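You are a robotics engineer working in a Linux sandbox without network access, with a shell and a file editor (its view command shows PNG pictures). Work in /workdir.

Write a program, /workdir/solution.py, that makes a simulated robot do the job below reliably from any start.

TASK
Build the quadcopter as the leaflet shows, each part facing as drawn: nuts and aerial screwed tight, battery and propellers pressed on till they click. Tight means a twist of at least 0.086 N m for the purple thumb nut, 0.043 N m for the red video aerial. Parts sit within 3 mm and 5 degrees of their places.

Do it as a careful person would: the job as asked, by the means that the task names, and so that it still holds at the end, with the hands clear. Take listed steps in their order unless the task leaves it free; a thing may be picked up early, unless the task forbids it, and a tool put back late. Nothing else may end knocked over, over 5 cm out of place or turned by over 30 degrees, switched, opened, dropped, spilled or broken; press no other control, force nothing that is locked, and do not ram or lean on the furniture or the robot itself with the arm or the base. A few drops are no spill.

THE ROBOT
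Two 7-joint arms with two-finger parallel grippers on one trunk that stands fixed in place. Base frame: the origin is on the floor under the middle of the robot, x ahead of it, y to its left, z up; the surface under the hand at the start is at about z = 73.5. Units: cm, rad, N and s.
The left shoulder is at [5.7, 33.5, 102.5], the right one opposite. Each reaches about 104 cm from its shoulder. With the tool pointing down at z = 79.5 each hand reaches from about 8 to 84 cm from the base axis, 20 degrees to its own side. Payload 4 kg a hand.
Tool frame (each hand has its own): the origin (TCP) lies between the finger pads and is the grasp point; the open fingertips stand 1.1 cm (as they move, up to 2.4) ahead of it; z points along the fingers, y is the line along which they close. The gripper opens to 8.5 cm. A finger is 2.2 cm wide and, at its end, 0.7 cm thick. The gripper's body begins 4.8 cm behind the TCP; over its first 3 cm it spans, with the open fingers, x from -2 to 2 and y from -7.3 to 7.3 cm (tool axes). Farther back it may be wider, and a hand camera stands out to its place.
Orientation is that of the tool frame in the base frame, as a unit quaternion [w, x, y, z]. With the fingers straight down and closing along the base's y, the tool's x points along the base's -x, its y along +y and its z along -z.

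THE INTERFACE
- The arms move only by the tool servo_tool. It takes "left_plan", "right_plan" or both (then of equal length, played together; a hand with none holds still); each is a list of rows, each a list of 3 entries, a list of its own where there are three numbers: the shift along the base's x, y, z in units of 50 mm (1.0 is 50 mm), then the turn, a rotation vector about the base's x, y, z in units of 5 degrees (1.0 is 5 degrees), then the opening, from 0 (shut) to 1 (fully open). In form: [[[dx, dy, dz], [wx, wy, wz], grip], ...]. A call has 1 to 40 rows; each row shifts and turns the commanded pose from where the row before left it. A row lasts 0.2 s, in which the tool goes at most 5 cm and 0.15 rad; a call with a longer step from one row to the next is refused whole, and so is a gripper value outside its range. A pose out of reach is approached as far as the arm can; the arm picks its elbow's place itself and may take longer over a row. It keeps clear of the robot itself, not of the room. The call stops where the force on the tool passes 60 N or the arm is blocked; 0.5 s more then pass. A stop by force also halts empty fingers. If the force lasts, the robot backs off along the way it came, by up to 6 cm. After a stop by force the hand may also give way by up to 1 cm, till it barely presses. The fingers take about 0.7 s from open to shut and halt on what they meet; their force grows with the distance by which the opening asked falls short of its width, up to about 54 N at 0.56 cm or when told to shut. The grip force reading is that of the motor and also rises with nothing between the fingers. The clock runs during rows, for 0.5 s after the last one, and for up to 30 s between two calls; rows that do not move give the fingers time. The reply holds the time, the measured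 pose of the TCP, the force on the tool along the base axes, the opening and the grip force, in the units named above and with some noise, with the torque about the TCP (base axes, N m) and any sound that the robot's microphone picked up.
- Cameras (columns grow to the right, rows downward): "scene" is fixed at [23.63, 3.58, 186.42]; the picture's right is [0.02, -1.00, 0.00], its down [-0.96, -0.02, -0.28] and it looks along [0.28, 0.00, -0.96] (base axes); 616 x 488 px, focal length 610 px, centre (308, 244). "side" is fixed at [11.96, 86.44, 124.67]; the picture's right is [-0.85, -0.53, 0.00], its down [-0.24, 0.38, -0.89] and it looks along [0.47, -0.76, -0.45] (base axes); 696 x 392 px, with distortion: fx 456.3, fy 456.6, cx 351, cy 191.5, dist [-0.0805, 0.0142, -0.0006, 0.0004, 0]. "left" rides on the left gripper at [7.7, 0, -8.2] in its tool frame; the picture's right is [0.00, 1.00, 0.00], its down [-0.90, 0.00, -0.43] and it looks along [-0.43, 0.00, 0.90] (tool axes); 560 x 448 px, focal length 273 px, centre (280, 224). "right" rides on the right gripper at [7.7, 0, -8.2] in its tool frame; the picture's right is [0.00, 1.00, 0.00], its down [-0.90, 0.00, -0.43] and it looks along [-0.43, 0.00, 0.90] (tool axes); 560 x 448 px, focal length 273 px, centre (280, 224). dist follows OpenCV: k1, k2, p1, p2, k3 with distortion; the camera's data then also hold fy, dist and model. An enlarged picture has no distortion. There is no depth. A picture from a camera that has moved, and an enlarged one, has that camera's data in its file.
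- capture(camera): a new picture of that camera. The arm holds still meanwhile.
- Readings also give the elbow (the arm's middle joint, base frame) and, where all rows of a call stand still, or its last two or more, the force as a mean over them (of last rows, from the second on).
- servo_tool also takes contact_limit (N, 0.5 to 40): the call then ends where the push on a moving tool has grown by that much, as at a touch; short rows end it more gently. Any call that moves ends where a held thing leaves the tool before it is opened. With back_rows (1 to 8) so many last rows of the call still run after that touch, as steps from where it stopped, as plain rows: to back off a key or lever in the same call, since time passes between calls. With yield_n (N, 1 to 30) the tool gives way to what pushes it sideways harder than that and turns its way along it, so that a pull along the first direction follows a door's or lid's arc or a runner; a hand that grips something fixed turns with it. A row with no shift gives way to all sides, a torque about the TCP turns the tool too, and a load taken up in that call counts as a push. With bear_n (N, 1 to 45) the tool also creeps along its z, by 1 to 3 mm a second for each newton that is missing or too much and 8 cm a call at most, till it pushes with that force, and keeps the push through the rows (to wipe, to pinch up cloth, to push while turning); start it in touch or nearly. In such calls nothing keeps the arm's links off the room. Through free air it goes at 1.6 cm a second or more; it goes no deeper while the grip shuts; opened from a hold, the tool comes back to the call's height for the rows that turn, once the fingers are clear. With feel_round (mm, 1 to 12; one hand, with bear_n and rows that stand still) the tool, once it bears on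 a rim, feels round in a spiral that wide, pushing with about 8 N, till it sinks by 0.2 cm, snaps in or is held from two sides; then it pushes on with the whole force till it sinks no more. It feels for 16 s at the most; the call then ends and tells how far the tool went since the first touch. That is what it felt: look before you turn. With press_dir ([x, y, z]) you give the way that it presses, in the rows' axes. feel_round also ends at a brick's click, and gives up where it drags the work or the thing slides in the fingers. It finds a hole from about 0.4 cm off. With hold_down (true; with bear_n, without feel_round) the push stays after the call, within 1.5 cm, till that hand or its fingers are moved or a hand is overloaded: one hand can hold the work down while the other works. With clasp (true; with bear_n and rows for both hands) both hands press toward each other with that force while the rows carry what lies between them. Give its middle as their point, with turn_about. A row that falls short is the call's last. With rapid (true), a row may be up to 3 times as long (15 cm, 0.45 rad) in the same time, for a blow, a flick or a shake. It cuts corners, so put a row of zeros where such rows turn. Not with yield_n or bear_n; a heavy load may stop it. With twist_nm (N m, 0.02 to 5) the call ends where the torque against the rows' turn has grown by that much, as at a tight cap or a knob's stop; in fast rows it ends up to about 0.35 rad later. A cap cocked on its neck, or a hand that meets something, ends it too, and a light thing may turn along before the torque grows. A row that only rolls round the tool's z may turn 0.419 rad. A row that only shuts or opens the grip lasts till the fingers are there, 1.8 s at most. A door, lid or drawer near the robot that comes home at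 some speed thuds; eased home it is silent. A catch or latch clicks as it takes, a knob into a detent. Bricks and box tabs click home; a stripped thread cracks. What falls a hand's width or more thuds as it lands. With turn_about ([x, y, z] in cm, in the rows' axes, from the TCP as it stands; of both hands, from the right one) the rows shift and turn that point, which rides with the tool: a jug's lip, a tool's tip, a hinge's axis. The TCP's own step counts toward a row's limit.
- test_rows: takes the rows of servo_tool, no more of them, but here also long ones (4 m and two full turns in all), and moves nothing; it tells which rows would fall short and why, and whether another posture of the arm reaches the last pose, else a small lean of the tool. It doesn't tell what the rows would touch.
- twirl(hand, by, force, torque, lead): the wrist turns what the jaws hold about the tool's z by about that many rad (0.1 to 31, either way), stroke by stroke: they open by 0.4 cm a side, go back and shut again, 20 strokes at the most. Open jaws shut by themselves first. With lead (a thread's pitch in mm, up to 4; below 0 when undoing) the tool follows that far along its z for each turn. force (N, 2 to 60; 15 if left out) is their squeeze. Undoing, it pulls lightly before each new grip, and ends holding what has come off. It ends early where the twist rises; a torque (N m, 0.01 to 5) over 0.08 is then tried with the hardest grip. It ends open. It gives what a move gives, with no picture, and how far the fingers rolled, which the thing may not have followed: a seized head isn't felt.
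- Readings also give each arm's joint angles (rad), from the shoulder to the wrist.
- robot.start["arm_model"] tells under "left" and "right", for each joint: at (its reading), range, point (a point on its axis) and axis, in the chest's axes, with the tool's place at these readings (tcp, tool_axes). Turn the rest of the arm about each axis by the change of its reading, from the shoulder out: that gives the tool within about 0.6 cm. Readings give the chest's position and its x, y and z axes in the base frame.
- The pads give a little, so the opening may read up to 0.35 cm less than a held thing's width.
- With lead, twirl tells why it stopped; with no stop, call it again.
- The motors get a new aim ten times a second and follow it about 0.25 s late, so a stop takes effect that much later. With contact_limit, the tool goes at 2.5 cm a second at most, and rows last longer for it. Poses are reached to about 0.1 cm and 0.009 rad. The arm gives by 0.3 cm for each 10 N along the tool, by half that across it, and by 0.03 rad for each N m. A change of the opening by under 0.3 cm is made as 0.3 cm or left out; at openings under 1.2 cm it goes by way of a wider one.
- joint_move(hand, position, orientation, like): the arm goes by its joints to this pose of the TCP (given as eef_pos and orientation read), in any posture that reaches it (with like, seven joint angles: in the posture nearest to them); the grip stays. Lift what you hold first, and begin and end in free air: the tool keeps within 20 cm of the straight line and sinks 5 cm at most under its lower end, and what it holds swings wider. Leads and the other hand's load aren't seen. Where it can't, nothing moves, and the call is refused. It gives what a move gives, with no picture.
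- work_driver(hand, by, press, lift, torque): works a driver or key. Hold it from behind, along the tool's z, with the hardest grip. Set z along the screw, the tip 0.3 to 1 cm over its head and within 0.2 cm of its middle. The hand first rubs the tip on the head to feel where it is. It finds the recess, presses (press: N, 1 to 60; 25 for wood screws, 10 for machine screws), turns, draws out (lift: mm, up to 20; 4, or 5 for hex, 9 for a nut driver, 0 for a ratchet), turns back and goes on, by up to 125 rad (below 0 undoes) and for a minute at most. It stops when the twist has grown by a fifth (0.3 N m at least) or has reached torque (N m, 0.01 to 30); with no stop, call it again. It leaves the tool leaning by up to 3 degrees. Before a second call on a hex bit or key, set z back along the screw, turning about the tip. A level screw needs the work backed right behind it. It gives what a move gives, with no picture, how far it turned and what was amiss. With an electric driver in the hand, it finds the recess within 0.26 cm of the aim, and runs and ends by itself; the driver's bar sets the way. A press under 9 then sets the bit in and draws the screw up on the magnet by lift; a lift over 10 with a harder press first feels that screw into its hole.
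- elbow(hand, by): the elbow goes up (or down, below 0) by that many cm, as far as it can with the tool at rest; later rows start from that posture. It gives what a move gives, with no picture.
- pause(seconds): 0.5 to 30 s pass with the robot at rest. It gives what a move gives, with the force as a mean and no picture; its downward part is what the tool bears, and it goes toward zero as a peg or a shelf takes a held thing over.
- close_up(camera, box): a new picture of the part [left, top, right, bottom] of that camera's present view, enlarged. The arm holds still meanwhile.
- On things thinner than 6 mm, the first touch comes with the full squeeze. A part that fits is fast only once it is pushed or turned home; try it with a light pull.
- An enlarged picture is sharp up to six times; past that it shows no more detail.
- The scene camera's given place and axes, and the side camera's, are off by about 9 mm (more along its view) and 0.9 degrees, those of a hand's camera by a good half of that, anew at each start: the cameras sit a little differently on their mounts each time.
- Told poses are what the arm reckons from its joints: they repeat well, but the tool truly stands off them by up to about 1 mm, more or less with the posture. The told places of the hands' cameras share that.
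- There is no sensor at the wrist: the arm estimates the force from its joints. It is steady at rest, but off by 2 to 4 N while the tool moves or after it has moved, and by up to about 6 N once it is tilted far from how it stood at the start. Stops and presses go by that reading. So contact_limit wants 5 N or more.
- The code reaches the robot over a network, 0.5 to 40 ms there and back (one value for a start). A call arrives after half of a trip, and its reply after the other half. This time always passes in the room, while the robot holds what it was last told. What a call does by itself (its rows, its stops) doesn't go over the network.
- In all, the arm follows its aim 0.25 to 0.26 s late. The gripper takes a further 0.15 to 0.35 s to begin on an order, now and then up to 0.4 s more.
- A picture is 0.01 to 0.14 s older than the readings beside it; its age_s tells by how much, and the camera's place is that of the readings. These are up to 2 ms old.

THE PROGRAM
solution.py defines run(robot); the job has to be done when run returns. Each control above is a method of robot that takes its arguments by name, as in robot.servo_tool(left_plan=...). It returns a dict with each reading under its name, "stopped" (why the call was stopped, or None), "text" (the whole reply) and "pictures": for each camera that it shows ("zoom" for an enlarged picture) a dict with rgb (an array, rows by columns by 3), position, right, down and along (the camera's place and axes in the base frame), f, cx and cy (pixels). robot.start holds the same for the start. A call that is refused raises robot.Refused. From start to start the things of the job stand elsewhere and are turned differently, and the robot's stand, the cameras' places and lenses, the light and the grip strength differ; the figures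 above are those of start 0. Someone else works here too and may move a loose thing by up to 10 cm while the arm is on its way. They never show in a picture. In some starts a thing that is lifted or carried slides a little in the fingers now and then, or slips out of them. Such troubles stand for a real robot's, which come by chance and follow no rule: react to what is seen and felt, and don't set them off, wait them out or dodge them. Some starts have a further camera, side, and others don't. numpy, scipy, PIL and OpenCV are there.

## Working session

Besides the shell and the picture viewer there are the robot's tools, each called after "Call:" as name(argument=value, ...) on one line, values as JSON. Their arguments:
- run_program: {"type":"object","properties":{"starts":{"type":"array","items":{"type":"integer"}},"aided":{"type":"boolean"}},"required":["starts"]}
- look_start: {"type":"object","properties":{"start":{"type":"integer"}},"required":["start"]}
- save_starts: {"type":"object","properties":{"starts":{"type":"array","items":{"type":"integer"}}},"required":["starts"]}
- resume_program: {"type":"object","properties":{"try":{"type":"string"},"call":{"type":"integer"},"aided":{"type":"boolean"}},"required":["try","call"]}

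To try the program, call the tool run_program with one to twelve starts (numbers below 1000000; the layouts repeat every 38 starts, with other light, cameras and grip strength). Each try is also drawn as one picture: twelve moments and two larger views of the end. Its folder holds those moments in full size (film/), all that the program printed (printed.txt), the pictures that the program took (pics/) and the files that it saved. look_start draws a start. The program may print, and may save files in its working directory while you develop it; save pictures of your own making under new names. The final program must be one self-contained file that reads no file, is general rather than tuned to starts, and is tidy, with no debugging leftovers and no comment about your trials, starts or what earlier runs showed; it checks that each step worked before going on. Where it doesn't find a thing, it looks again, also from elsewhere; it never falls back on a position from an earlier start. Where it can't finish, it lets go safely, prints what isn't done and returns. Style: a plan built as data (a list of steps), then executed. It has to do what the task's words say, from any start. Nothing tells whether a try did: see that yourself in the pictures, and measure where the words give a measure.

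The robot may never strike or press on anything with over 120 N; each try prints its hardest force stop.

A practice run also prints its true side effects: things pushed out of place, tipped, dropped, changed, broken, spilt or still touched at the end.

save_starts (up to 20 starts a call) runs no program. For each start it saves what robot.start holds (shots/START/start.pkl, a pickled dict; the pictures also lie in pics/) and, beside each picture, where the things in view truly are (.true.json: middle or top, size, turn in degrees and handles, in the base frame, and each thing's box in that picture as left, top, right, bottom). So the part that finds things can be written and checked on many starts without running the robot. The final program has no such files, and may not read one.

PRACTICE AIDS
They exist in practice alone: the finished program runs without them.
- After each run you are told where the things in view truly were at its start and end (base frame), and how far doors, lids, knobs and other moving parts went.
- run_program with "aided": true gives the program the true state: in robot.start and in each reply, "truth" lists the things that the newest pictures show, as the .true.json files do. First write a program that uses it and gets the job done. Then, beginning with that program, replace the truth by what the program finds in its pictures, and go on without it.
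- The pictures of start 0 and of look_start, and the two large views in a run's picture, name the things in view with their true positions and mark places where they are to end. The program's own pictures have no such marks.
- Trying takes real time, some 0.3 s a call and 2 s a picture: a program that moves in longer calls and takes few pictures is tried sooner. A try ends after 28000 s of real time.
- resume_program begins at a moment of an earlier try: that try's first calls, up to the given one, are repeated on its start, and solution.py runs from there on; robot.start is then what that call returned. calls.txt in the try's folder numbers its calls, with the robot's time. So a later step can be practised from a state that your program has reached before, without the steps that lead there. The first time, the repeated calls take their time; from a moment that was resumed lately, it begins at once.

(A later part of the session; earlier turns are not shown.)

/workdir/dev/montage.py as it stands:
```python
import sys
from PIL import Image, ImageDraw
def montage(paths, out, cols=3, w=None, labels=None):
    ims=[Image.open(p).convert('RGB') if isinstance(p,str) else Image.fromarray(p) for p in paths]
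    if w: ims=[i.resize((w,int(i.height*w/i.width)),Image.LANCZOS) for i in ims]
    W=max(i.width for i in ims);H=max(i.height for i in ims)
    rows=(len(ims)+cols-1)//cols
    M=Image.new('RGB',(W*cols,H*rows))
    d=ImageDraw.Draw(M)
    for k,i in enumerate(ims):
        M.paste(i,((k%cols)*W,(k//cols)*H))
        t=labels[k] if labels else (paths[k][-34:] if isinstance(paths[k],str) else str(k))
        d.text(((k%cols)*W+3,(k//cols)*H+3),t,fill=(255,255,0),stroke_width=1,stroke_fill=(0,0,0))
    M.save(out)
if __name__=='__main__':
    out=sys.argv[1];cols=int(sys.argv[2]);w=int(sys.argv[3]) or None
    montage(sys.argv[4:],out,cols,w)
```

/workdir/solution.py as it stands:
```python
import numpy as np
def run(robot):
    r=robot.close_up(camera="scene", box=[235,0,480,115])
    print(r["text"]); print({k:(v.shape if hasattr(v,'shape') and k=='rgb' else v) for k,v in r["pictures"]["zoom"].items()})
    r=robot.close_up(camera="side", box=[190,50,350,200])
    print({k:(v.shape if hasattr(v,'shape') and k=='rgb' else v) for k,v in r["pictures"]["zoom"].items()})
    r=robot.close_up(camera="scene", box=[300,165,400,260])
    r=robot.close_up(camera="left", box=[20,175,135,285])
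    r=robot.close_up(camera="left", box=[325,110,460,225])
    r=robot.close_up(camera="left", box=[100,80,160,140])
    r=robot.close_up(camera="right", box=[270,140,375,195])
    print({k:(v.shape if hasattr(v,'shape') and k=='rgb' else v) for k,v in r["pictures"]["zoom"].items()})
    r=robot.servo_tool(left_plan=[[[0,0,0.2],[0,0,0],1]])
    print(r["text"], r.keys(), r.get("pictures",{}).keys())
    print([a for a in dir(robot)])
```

View /workdir/dev/m.png

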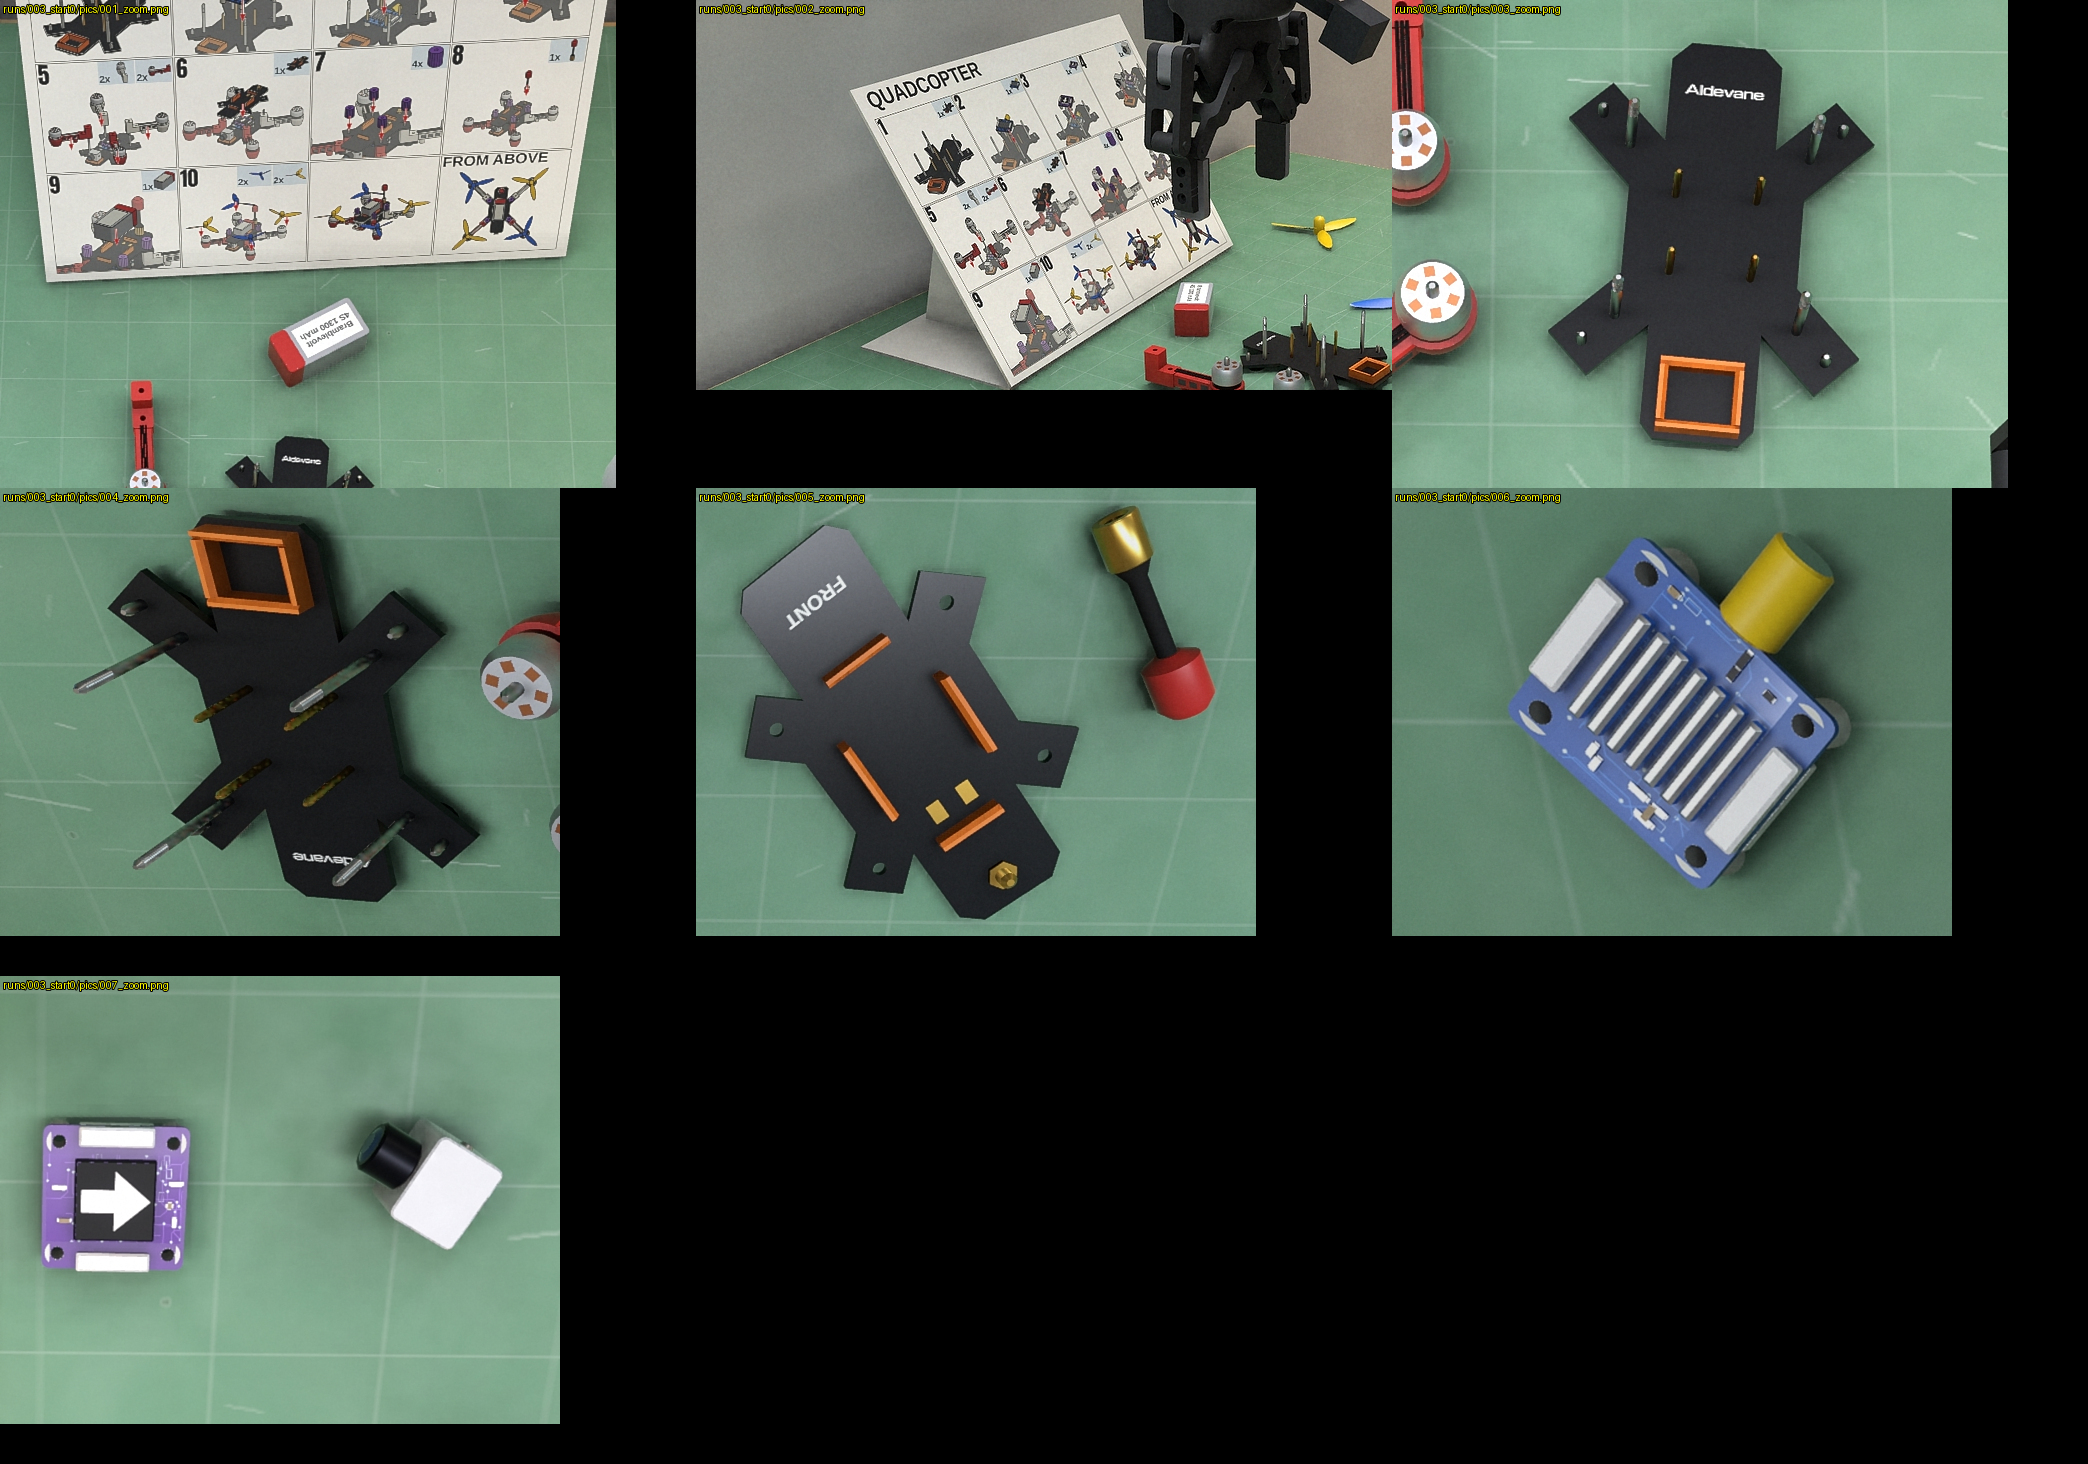

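View /workdir/runs/003_start0/film.png

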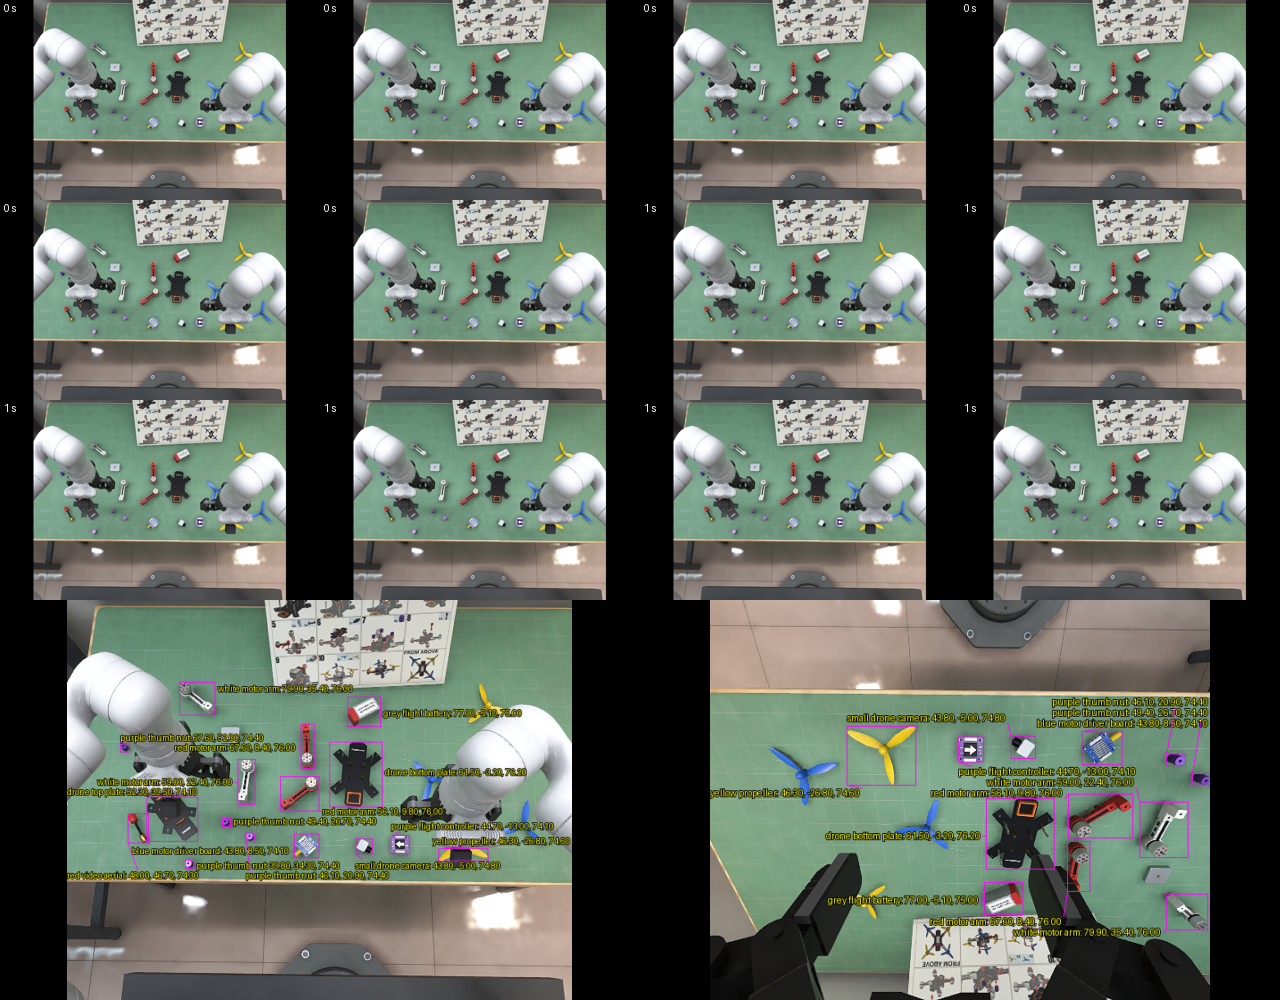

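```bash
cd /workdir; cat > dev/lib0.py <<'E'
import numpy as np, json, time
from scipy.spatial.transform import Rotation as Rot
def qmat(q): return Rot.from_quat([q[1],q[2],q[3],q[0]]).as_matrix()
def mquat(R):
    x,y,z,w=Rot.from_matrix(R).as_quat(); return [w,x,y,z]
def rz(d): return Rot.from_euler('z',d,degrees=True).as_matrix()
def ry(d): return Rot.from_euler('y',d,degrees=True).as_matrix()
def rx(d): return Rot.from_euler('x',d,degrees=True).as_matrix()
DOWN=np.diag([-1.,1,-1])
class B:
    def __init__(s,robot):
        s.r=robot; s.last=robot.start; s.grip={h:min(1,robot.start[h+'_grip_width']/8.5) for h in('left','right')}
    def pose(s,h): return np.array(s.last[h+'_eef_pos']),qmat(s.last[h+'_orientation'])
    def call(s,n,**k):
        r=getattr(s.r,n)(**k)
        if 'left_eef_pos' in r: s.last=r
        return r
    def move(s,h,p,R=None,grip=None,step=4.0,astep=0.13,hold=0,**k):
        p0,R0=s.pose(h)
        if R is None: R=R0
        if grip is not None: s.grip[h]=grip
        d=np.array(p,float)-p0; w=Rot.from_matrix(R@R0.T).as_rotvec()
        n=max(1,int(np.ceil(max(np.linalg.norm(d)/step,np.linalg.norm(w)/astep))))
        rows=[[list(d/n/5),list(np.degrees(w)/n/5),s.grip[h]]]*n+[[[0,0,0],[0,0,0],s.grip[h]]]*hold
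        while rows:
            r=s.call('servo_tool',**{h+'_plan':rows[:40]},**k); rows=rows[40:]
            if r['stopped']: print('stopped',r['stopped']); break
        return r
def proj(pic,P):
    d=np.asarray(P,float)-pic['position']
    z=d@pic['along']
    return np.stack([pic['cx']+pic['f']*(d@pic['right'])/z,pic['cy']+pic['f']*(d@pic['down'])/z],-1)
E
cat dev/lib0.py > solution.py; cat >> solution.py <<'E'
def run(robot):
    b=B(robot)
    print(json.dumps(robot.start['truth']))
    b.move('right',[66,-3,108],ry(-50)@DOWN)
    r=b.call('capture',camera='right'); print(r['text']); print(r.keys())
    for y in (60,130,200,270):
        for x in (120,200,280,360):
            b.call('close_up',camera='right',box=[x,y,x+100,y+80])
E
```

```text
(no output)
```

Call:
run_program(starts=[0], aided=true)

```text
start 0: the program ran to its end; ended at 3 s after 18 calls; force stops 0; side effects: none; picture: runs/004_start0/film.png
truly, at the start (base frame, cm): drone bottom plate middle [61.5, -3.2, 76.2], turned -95.0 degrees; blue motor driver board middle [43.8, 8.5, 74.1], turned 43.0 degrees; purple flight controller middle [44.7, -13.0, 74.1], turned 179.0 degrees; small drone camera middle [43.8, -5.0, 74.8], turned -30.0 degrees; drone top plate middle [52.3, 39.5, 74.1], turned -50.0 degrees; red motor arm middle [56.1, 9.8, 76.0], turned -51.0 degrees; red motor arm middle [67.6, 8.4, 76.0], turned -177.0 degrees; white motor arm middle [79.9, 35.4, 76.0], turned 51.0 degrees; white motor arm middle [59.0, 22.4, 76.0], turned -5.0 degrees; purple thumb nut middle [39.8, 34.3, 74.4], turned -135.0 degrees; purple thumb nut middle [49.4, 26.7, 74.4], turned -142.0 degrees; purple thumb nut middle [67.6, 52.0, 74.4], turned -59.0 degrees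; purple thumb nut middle [46.1, 20.9, 74.4], turned -92.0 degrees; red video aerial middle [48.0, 46.7, 74.3], turned -57.0 degrees; grey flight battery middle [77.0, -5.1, 75.0], turned 29.0 degrees; yellow propeller middle [46.3, -26.8, 74.6], turned 5.0 degrees
truly, at the end (base frame, cm): drone bottom plate middle [61.5, -3.2, 76.2], turned -95.0 degrees; blue motor driver board middle [43.8, 8.5, 74.1], turned 43.0 degrees; purple flight controller middle [44.7, -13.0, 74.1], turned 179.0 degrees; small drone camera middle [43.8, -5.0, 74.8], turned -30.0 degrees; drone top plate middle [52.3, 39.5, 74.1], turned -50.0 degrees; red motor arm middle [56.1, 9.8, 76.0], turned -51.0 degrees; red motor arm middle [67.6, 8.4, 76.0], turned -177.0 degrees; white motor arm middle [79.9, 35.4, 76.0], turned 51.0 degrees; white motor arm middle [59.0, 22.4, 76.0], turned -5.0 degrees; purple thumb nut middle [39.8, 34.3, 74.4], turned -135.0 degrees; purple thumb nut middle [49.4, 26.7, 74.4], turned -142.0 degrees; purple thumb nut middle [67.6, 52.0, 74.4], turned -59.0 degrees; purple thumb nut middle [46.1, 20.9, 74.4], turned -92.0 degrees; red video aerial middle [48.0, 46.7, 74.3], turned -57.0 degrees; grey flight battery middle [77.0, -5.1, 75.0], turned 29.0 degrees; yellow propeller middle [46.3, -26.8, 74.6], turned 5.0 degrees
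[{"name": "drone bottom plate", "centre": [61.5, -3.2, 76.2], "size": [11.6, 15.7, 5.4], "yaw": -95.0, "tilt": 0, "foot_top_z": [73.5, 78.9]}, {"name": "blue motor driver board", "centre": [43.8, 8.5, 74.1], "size": [3.9, 5.5, 1.2], "yaw": 43.0, "tilt": 0, "foot_top_z": [73.5, 74.7]}, {"name": "purple flight controller", "centre": [44.7, -13.0, 74.1], "size": [3.9, 3.9, 1.2], "yaw": 179.0, "tilt": 0, "foot_top_z": [73.5, 74.7]}, {"name": "small drone camera", "centre": [43.8, -5.0, 74.8], "size": [2.4, 3.2, 2.6], "yaw": -30.0, "tilt": 0, "foot_top_z": [73.5, 76.1]}, {"name": "drone top plate", "centre": [52.3, 39.5, 74.1], "size": [9.6, 15.7, 1.3], "yaw": -50.0, "tilt": 0, "foot_top_z": [73.5, 74.8]}, {"name": "red motor arm", "centre": [56.1, 9.8, 76.0], "size": [10.1, 3.2, 5.0], "yaw": -51.0, "tilt": 0, "foot_top_z": [73.5, 78.5]}, {"name": "red motor arm", "centre": [67.6, 8.4, 76.0], "size": [10.1, 3.2, 5.0], "yaw": -177.0, "tilt": 0, "foot_top_z": [73.5, 78.5]}, {"name": "white motor arm", "centre": [79.9, 35.4, 76.0], "size": [10.1, 3.2, 5.0], "yaw": 51.0, "tilt": 0, "foot_top_z": [73.5, 78.5]}, {"name": "white motor arm", "centre": [59.0, 22.4, 76.0], "size": [10.1, 3.2, 5.0], "yaw": -5.0, "tilt": 0, "foot_top_z": [73.5, 78.5]}, {"name": "purple thumb nut", "centre": [39.8, 34.3, 74.4], "size": [1.6, 1.6, 1.8], "yaw": -135.0, "tilt": 0, "foot_top_z": [73.5, 75.3]}, {"name": "purple thumb nut", "centre": [49.4, 26.7, 74.4], "size": [1.6, 1.6, 1.8], "yaw": -142.0, "tilt": 0, "foot_top_z": [73.5, 75.3]}, {"name": "purple thumb nut", "centre": [67.6, 52.0, 74.4], "size": [1.6, 1.6, 1.8], "yaw": -59.0, "tilt": 0, "foot_top_z": [73.5, 75.3]}, {"name": "purple thumb nut", "centre": [46.1, 20.9, 74.4], "size": [1.6, 1.6, 1.8], "yaw": -92.0, "tilt": 0, "foot_top_z": [73.5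, 75.3]}, {"name": "red video aerial", "centre": [48.0, 46.7, 74.3], "size": [1.8, 1.8, 7.2], "yaw": -57.0, "tilt": 87, "foot_top_z": [73.0, 75.7]}, {"name": "grey flight battery", "centre": [77.0, -5.1, 75.0], "size": [3.5, 7.2, 3.1], "yaw": 29.0, "tilt": 0, "foot_top_z": [73.5, 76.6]}, {"name": "yellow propeller", "centre": [46.3, -26.8, 74.6], "size": [9.6, 11.1, 2.2], "yaw": 5.0, "tilt": 0, "foot_top_z": [73.5, 75.7]}]
taken
dict_keys(['stopped', 'text', 'taken', 'truth', 'pictures'])
```

```bash
cd /workdir; ls runs/004_start0/pics | head -20; python3 -c "
from PIL import Image
Image.open('runs/004_start0/pics/001_right.png').save('dev/m.png')" || python3 -c "
from PIL import Image
Image.open('runs/004_start0/pics/002_right.png').save('dev/m.png')"
```

```text
000_left.json
000_left.png
000_right.json
000_right.png
000_scene.json
000_scene.png
000_side.json
000_side.png
002_right.json
002_right.png
003_zoom.json
003_zoom.png
004_zoom.json
004_zoom.png
005_zoom.json
005_zoom.png
006_zoom.json
006_zoom.png
007_zoom.json
007_zoom.pngTraceback (most recent call last):
  File "<string>", line 3, in <module>
    Image.open('runs/004_start0/pics/001_right.png').save('dev/m.png')
    ~~~~~~~~~~^^^^^^^^^^^^^^^^^^^^^^^^^^^^^^^^^^^^^^
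    fp = builtins.open(filename, "rb")
FileNotFoundError: [Errno 2] No such file or directory: 'runs/004_start0/pics/001_right.png'
```

View /workdir/dev/m.png

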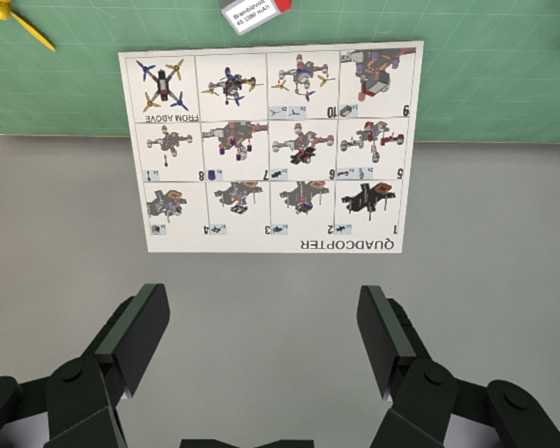

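```bash
cd /workdir; cat dev/lib0.py > solution.py; cat >> solution.py <<'E'
def run(robot):
    b=B(robot)
    b.move('right',[66,-3,108],ry(-50)@DOWN)
    cs=[(370,207),(303,207),(238,207),(175,207),(372,149),(304,149),(236,150),(169,151),(377,83),(303,85),(231,87),(163,88)]
    for x,y in cs:
        b.call('close_up',camera='right',box=[x-46,y-37,x+46,y+37])
E
```

```text
(no output)
```

Call:
run_program(starts=[0])

```text
start 0: the program ran to its end; ended at 3 s after 13 calls; force stops 0; side effects: none; picture: runs/005_start0/film.png
truly, at the start (base frame, cm): drone bottom plate middle [61.5, -3.2, 76.2], turned -95.0 degrees; blue motor driver board middle [43.8, 8.5, 74.1], turned 43.0 degrees; purple flight controller middle [44.7, -13.0, 74.1], turned 179.0 degrees; small drone camera middle [43.8, -5.0, 74.8], turned -30.0 degrees; drone top plate middle [52.3, 39.5, 74.1], turned -50.0 degrees; red motor arm middle [56.1, 9.8, 76.0], turned -51.0 degrees; red motor arm middle [67.6, 8.4, 76.0], turned -177.0 degrees; white motor arm middle [79.9, 35.4, 76.0], turned 51.0 degrees; white motor arm middle [59.0, 22.4, 76.0], turned -5.0 degrees; purple thumb nut middle [39.8, 34.3, 74.4], turned -135.0 degrees; purple thumb nut middle [49.4, 26.7, 74.4], turned -142.0 degrees; purple thumb nut middle [67.6, 52.0, 74.4], turned -59.0 degrees; purple thumb nut middle [46.1, 20.9, 74.4], turned -92.0 degrees; red video aerial middle [48.0, 46.7, 74.3], turned -57.0 degrees; grey flight battery middle [77.0, -5.1, 75.0], turned 29.0 degrees; yellow propeller middle [46.3, -26.8, 74.6], turned 5.0 degrees
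truly, at the end (base frame, cm): drone bottom plate middle [61.5, -3.2, 76.2], turned -95.0 degrees; blue motor driver board middle [43.8, 8.5, 74.1], turned 43.0 degrees; purple flight controller middle [44.7, -13.0, 74.1], turned 179.0 degrees; small drone camera middle [43.8, -5.0, 74.8], turned -30.0 degrees; drone top plate middle [52.3, 39.5, 74.1], turned -50.0 degrees; red motor arm middle [56.1, 9.8, 76.0], turned -51.0 degrees; red motor arm middle [67.6, 8.4, 76.0], turned -177.0 degrees; white motor arm middle [79.9, 35.4, 76.0], turned 51.0 degrees; white motor arm middle [59.0, 22.4, 76.0], turned -5.0 degrees; purple thumb nut middle [39.8, 34.3, 74.4], turned -135.0 degrees; purple thumb nut middle [49.4, 26.7, 74.4], turned -142.0 degrees; purple thumb nut middle [67.6, 52.0, 74.4], turned -59.0 degrees; purple thumb nut middle [46.1, 20.9, 74.4], turned -92.0 degrees; red video aerial middle [48.0, 46.7, 74.3], turned -57.0 degrees; grey flight battery middle [77.0, -5.1, 75.0], turned 29.0 degrees; yellow propeller middle [46.3, -26.8, 74.6], turned 5.0 degrees
```

```bash
cd /workdir; python3 -c "
import sys,glob; sys.path.insert(0,'dev')
from montage import *
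import numpy as np
fs=sorted(glob.glob('runs/005_start0/pics/*zoom.png'))
ims=[np.array(Image.open(f).convert('RGB').rotate(180)) for f in fs]
montage(ims[:6],'dev/leaf1.png',3,660);montage(ims[6:],'dev/leaf2.png',3,660)"
```

```text
(no output)
```

View /workdir/dev/leaf1.png

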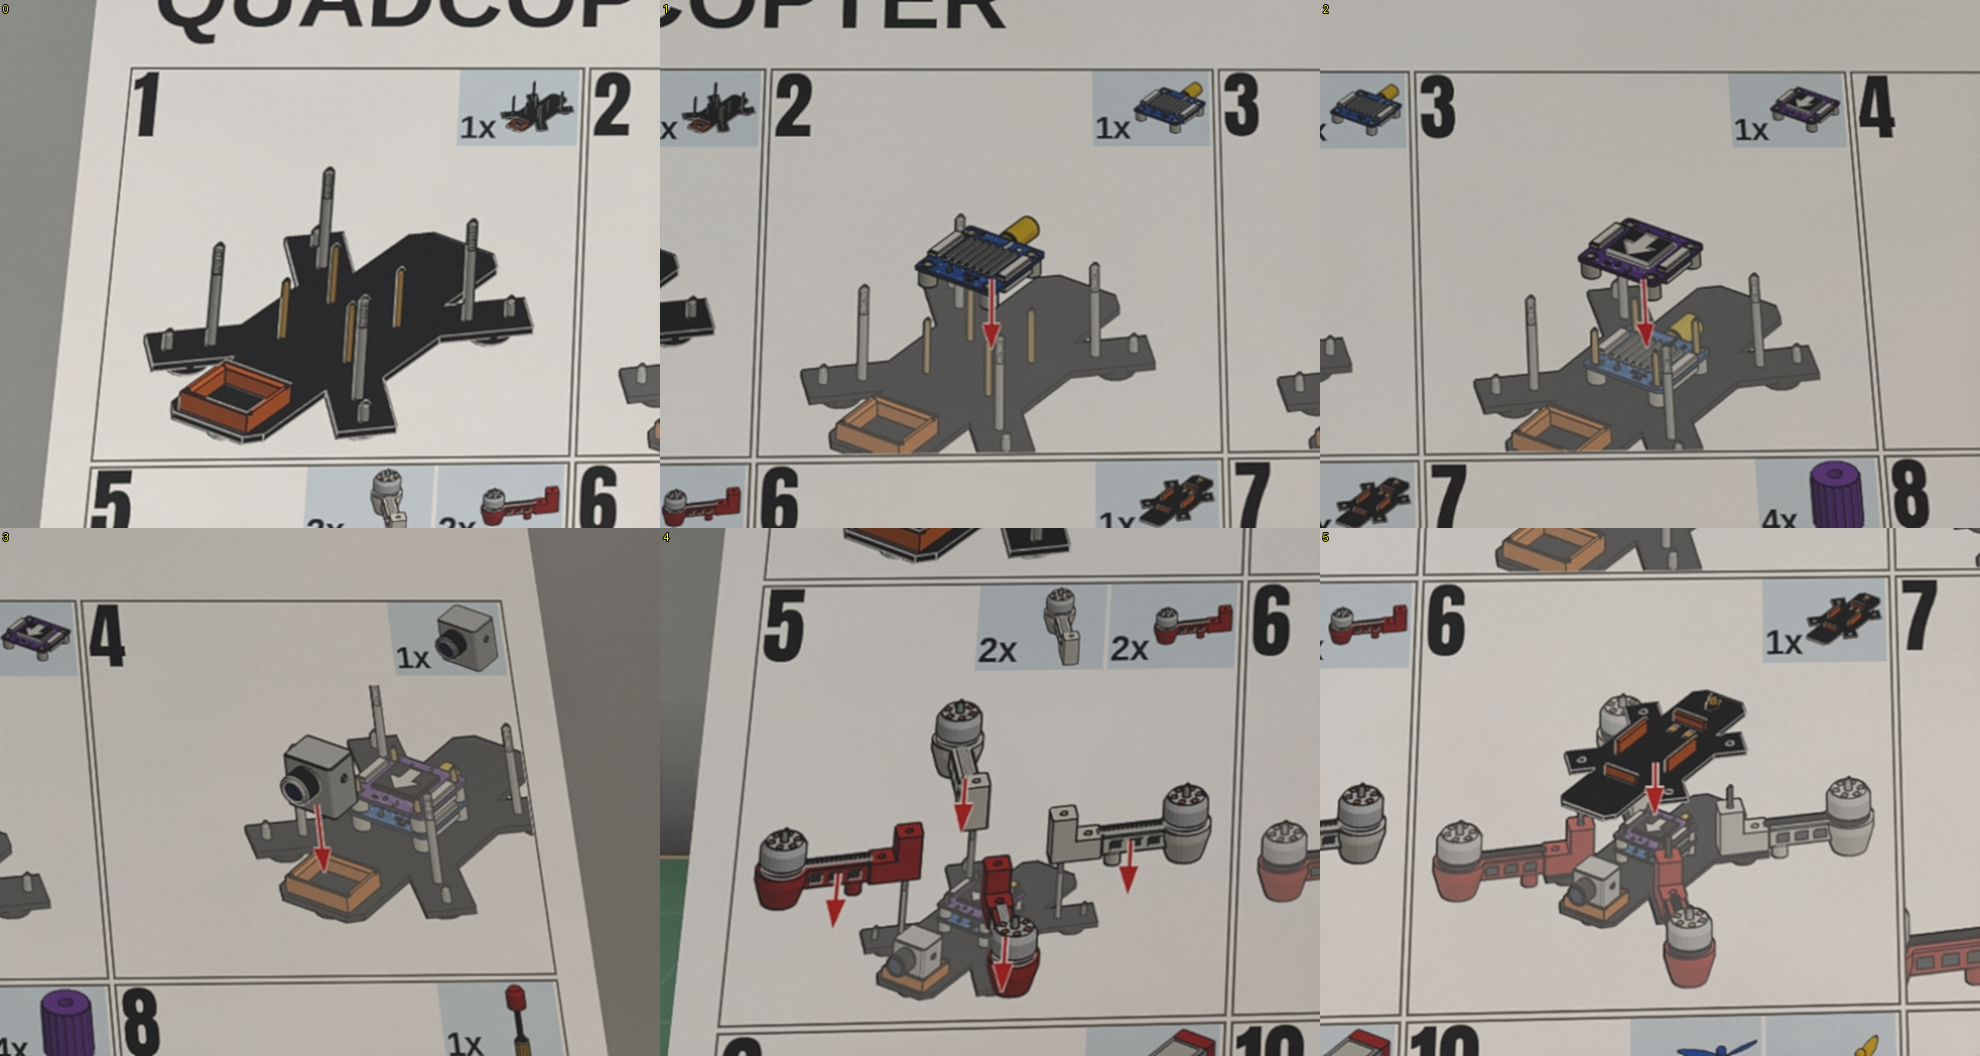

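View /workdir/dev/leaf2.png

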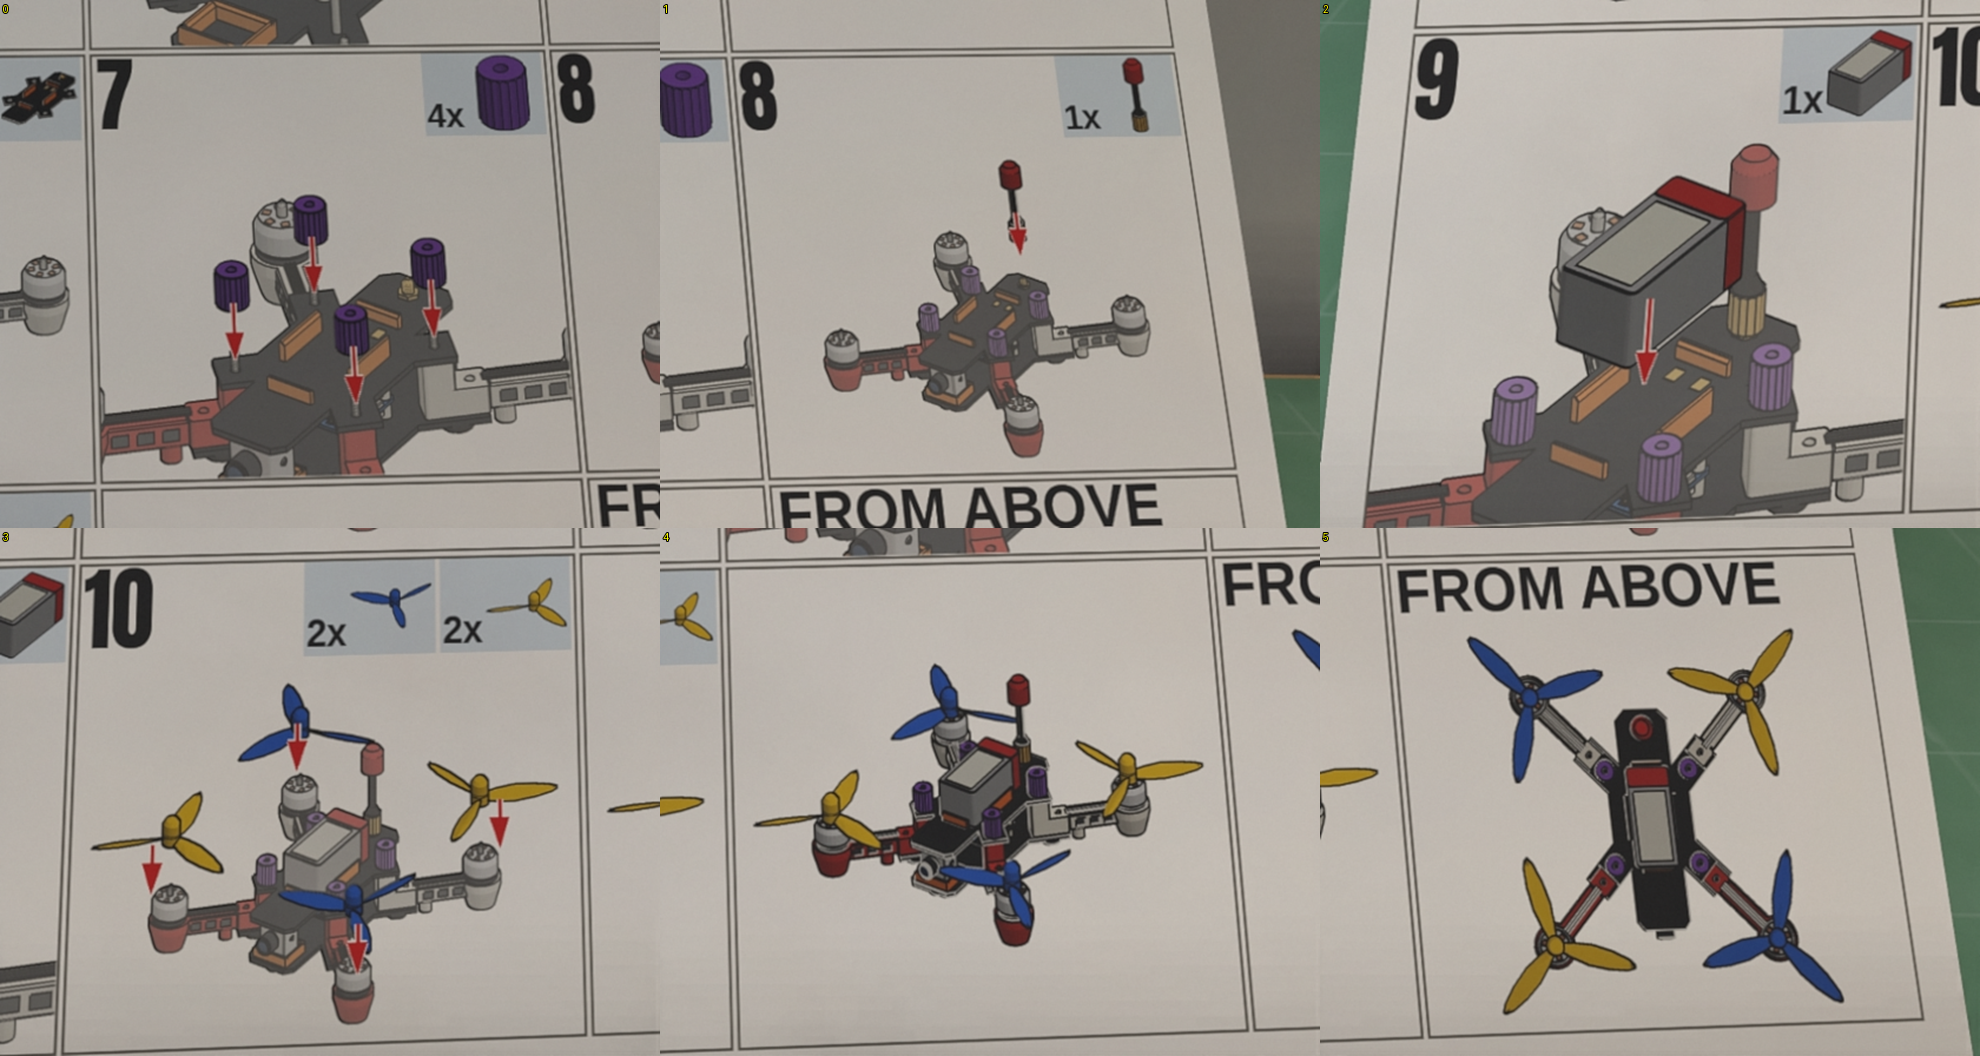

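```bash
cd /workdir
python3 - <<'E'
import pickle,json,glob,numpy as np
sizes={}
for s in range(28):
    d=pickle.load(open(f'shots/{s}/start.pkl','rb'))
    T={}
    for f in glob.glob(f'shots/{s}/pics/*.true.json'):
        for t in json.load(open(f))['things']:
            T[(t['name'],tuple(t['centre']))]=t
    for t in T.values(): sizes.setdefault(t['name'],set()).add((tuple(t['size']),t['tilt']))
    b=[t for t in T.values() if 'bottom' in t['name']][0]
    am=d['arm_model']
    C=np.array([t['centre'] for t in T.values()])
    near=sorted((round(float(np.hypot(*(np.array(t['centre'][:2])-b['centre'][:2]))),1),t['name'].split()[-1]) for t in T.values() if t is not b)[:3]
    print(s,len(T),list(d['pictures'])[3:],'chest',d['chest position'],'sh',np.round(am['left']['point'][0],1),'plate',b['centre'],b['yaw'],'z',b['foot_top_z'][0],'x',C[:,0].min(),C[:,0].max(),'y',C[:,1].min(),C[:,1].max(),near, 'f',d['pictures']['left']['f'],d['pictures']['right']['f'],d['pictures']['left']['rgb'].shape)
for k,v in sizes.items(): print(k,v)
E
```

```text
0 16 ['side'] chest [0.01, -0.0, 102.49] sh [  6.   33.  -12.8] plate [61.5, -3.2, 76.2] -95.0 z 73.5 x 39.8 79.9 y -26.8 52.0 [(13.1, 'arm'), (14.1, 'arm'), (15.6, 'battery')] f 272.6 272.6 (448, 560, 3)
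1 16 ['side'] chest [0.01, -0.01, 102.49] sh [  6.   33.  -12.8] plate [56.3, -1.7, 76.2] 3.0 z 73.5 x 39.3 79.2 y -19.0 48.9 [(9.6, 'camera'), (14.5, 'arm'), (17.0, 'board')] f 272.6 272.6 (448, 560, 3)
2 16 ['side'] chest [-0.0, 0.01, 102.48] sh [  6.   33.  -12.8] plate [66.7, -12.9, 76.2] -101.0 z 73.5 x 39.6 86.5 y -28.3 40.0 [(13.7, 'camera'), (17.3, 'controller'), (17.6, 'arm')] f 272.6 272.6 (448, 560, 3)
3 16 ['side'] chest [-0.0, -0.01, 102.5] sh [  6.   33.  -12.8] plate [59.1, -7.6, 76.2] 92.0 z 73.5 x 41.3 82.1 y -27.4 42.7 [(13.8, 'board'), (15.9, 'battery'), (18.2, 'controller')] f 272.6 272.6 (448, 560, 3)
4 16 ['side'] chest [0.02, 0.01, 102.47] sh [  6.   33.  -12.8] plate [51.0, -0.6, 76.2] -94.0 z 73.5 x 32.0 68.4 y -25.5 44.4 [(13.4, 'board'), (13.5, 'battery'), (18.4, 'aerial')] f 272.6 272.6 (448, 560, 3)
5 16 ['side'] chest [-0.01, 0.0, 102.49] sh [  6.   33.  -12.8] plate [49.9, -13.8, 76.2] 14.0 z 73.5 x 32.7 70.9 y -32.8 37.9 [(15.0, 'camera'), (16.9, 'nut'), (17.6, 'arm')] f 272.6 272.6 (448, 560, 3)
6 16 ['side'] chest [0.01, 0.0, 102.47] sh [  6.   33.  -12.8] plate [59.1, 11.1, 76.2] -87.0 z 73.5 x 36.3 81.1 y -15.4 54.3 [(12.0, 'arm'), (15.6, 'controller'), (18.9, 'board')] f 272.6 272.6 (448, 560, 3)
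7 16 ['side'] chest [0.01, 0.02, 102.48] sh [  6.   33.  -12.8] plate [55.1, 4.1, 76.2] -87.0 z 73.5 x 39.5 83.0 y -24.6 52.5 [(14.8, 'aerial'), (15.2, 'controller'), (16.0, 'board')] f 272.6 272.6 (448, 560, 3)
8 16 ['side'] chest [-0.01, 0.0, 102.48] sh [  6.   33.  -12.8] plate [55.9, 1.7, 76.2] 1.0 z 73.5 x 35.1 73.6 y -29.7 48.5 [(12.6, 'nut'), (12.8, 'nut'), (13.2, 'camera')] f 272.6 272.6 (448, 560, 3)
9 16 ['side'] chest [0.0, -0.0, 102.49] sh [  6.   33.  -12.8] plate [46.1, -6.7, 76.2] 92.0 z 73.5 x 39.4 80.1 y -32.5 45.6 [(10.8, 'aerial'), (12.6, 'controller'), (16.8, 'battery')] f 272.6 272.6 (448, 560, 3)
10 16 ['side'] chest [0.03, 0.0, 102.48] sh [  6.   33.  -12.8] plate [55.3, 5.1, 76.2] 179.0 z 73.5 x 35.5 80.9 y -23.8 56.7 [(13.2, 'nut'), (13.5, 'board'), (14.0, 'arm')] f 272.6 272.6 (448, 560, 3)
11 16 ['side'] chest [-0.01, -0.0, 102.48] sh [  6.   33.  -12.8] plate [48.6, -0.5, 76.2] -89.0 z 73.5 x 29.8 68.8 y -19.0 49.2 [(12.7, 'board'), (16.9, 'arm'), (17.0, 'controller')] f 272.6 272.6 (448, 560, 3)
12 16 ['side'] chest [-0.01, 0.02, 102.5] sh [  6.   33.  -12.8] plate [54.3, -10.0, 76.2] -90.0 z 73.5 x 31.2 69.5 y -53.6 33.7 [(14.1, 'arm'), (15.3, 'board'), (15.3, 'nut')] f 272.6 272.6 (448, 560, 3)
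13 16 ['side'] chest [-0.0, -0.01, 102.47] sh [  6.   33.  -12.8] plate [62.7, 3.5, 76.2] -176.0 z 73.5 x 39.0 71.3 y -13.1 55.6 [(14.6, 'aerial'), (14.7, 'nut'), (17.8, 'battery')] f 272.6 272.6 (448, 560, 3)
14 16 ['side'] chest [0.0, 0.02, 102.48] sh [  6.   33.  -12.8] plate [55.9, -1.7, 76.2] -84.0 z 73.5 x 33.4 71.3 y -14.7 51.9 [(11.0, 'battery'), (11.7, 'arm'), (17.6, 'camera')] f 272.6 272.6 (448, 560, 3)
15 16 ['side'] chest [0.0, 0.01, 102.47] sh [  6.   33.  -12.8] plate [69.1, 9.1, 76.2] -96.0 z 73.5 x 45.2 86.9 y -27.1 51.6 [(9.5, 'nut'), (12.6, 'nut'), (13.5, 'board')] f 272.6 272.6 (448, 560, 3)
16 16 ['side'] chest [-0.0, 0.02, 102.48] sh [  6.   33.  -12.8] plate [54.3, -5.0, 76.2] -90.0 z 73.5 x 35.7 72.6 y -28.8 41.9 [(8.7, 'nut'), (12.6, 'arm'), (14.0, 'nut')] f 272.6 272.6 (448, 560, 3)
17 16 ['side'] chest [0.01, 0.0, 102.48] sh [  6.   33.  -12.8] plate [70.0, -2.8, 76.2] 178.0 z 73.5 x 40.3 82.2 y -26.8 41.6 [(14.7, 'nut'), (14.8, 'nut'), (19.4, 'controller')] f 272.6 272.6 (448, 560, 3)
18 16 ['side'] chest [-0.0, -0.0, 102.48] sh [  6.   33.  -12.8] plate [61.6, 5.4, 76.2] -170.0 z 73.5 x 41.8 76.9 y -27.0 49.8 [(11.9, 'arm'), (12.3, 'nut'), (14.0, 'nut')] f 272.6 272.6 (448, 560, 3)
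19 16 ['side'] chest [-0.0, 0.01, 102.48] sh [  6.   33.  -12.8] plate [69.4, 5.0, 76.2] -90.0 z 73.5 x 53.0 84.2 y -17.4 56.0 [(12.4, 'camera'), (13.1, 'arm'), (14.6, 'controller')] f 272.6 272.6 (448, 560, 3)
20 16 ['side'] chest [-0.0, -0.01, 102.48] sh [  6.   33.  -12.8] plate [44.3, -5.0, 76.2] -90.0 z 73.5 x 25.7 75.4 y -32.5 36.7 [(9.9, 'board'), (13.7, 'nut'), (14.1, 'camera')] f 272.6 272.6 (448, 560, 3)
21 16 ['side'] chest [0.0, -0.0, 102.48] sh [  6.   33.  -12.8] plate [57.2, -15.8, 76.2] 84.0 z 73.5 x 36.7 76.4 y -36.4 41.1 [(12.4, 'arm'), (16.2, 'controller'), (20.7, 'camera')] f 272.6 272.6 (448, 560, 3)
22 16 ['side'] chest [-0.0, 0.02, 102.48] sh [  6.   33.  -12.8] plate [67.9, -15.4, 76.2] 10.0 z 73.5 x 44.8 92.6 y -36.9 20.7 [(13.0, 'nut'), (14.3, 'nut'), (14.8, 'aerial')] f 272.6 272.6 (448, 560, 3)
23 16 ['side'] chest [0.0, 0.0, 102.49] sh [  6.   33.  -12.8] plate [65.0, 15.7, 76.2] -58.0 z 73.5 x 35.5 75.0 y -5.7 52.1 [(16.8, 'arm'), (19.1, 'arm'), (19.7, 'nut')] f 272.6 272.6 (448, 560, 3)
24 16 ['side'] chest [-0.01, -0.02, 102.47] sh [  6.   33.  -12.8] plate [67.3, 9.2, 76.2] 76.0 z 73.5 x 38.5 75.7 y -17.8 57.1 [(15.2, 'arm'), (17.3, 'board'), (18.3, 'arm')] f 272.6 272.6 (448, 560, 3)
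25 16 ['side'] chest [0.01, 0.01, 102.48] sh [  6.   33.  -12.8] plate [67.8, -7.0, 76.2] -90.0 z 73.5 x 47.5 79.4 y -33.8 39.9 [(9.0, 'nut'), (13.7, 'camera'), (14.8, 'aerial')] f 272.6 272.6 (448, 560, 3)
26 16 ['side'] chest [-0.0, 0.0, 102.47] sh [  6.   33.  -12.8] plate [70.9, -6.7, 76.2] -118.0 z 73.5 x 41.4 80.8 y -34.1 38.2 [(13.5, 'nut'), (18.0, 'nut'), (20.2, 'nut')] f 272.6 272.6 (448, 560, 3)
27 16 ['side'] chest [0.01, 0.01, 102.48] sh [  6.   33.  -12.8] plate [58.7, 7.3, 76.2] 150.0 z 73.5 x 29.6 78.8 y -23.9 49.7 [(15.0, 'nut'), (15.5, 'board'), (17.3, 'controller')] f 272.6 272.6 (448, 560, 3)
drone bottom plate {((11.6, 15.7, 5.4), 0)}
blue motor driver board {((3.9, 5.5, 1.2), 0)}
purple flight controller {((3.9, 3.9, 1.2), 0)}
small drone camera {((2.4, 3.2, 2.6), 0)}
drone top plate {((9.6, 15.7, 1.3), 0)}
red motor arm {((10.1, 3.2, 5.0), 0)}
white motor arm {((10.1, 3.2, 5.0), 0)}
purple thumb nut {((1.6, 1.6, 1.8), 0)}
red video aerial {((1.8, 1.8, 7.2), 87), ((1.8, 1.8, 7.2), 88)}
grey flight battery {((3.5, 7.2, 3.1), 0)}
yellow propeller {((9.6, 11.1, 2.2), 0)}
```

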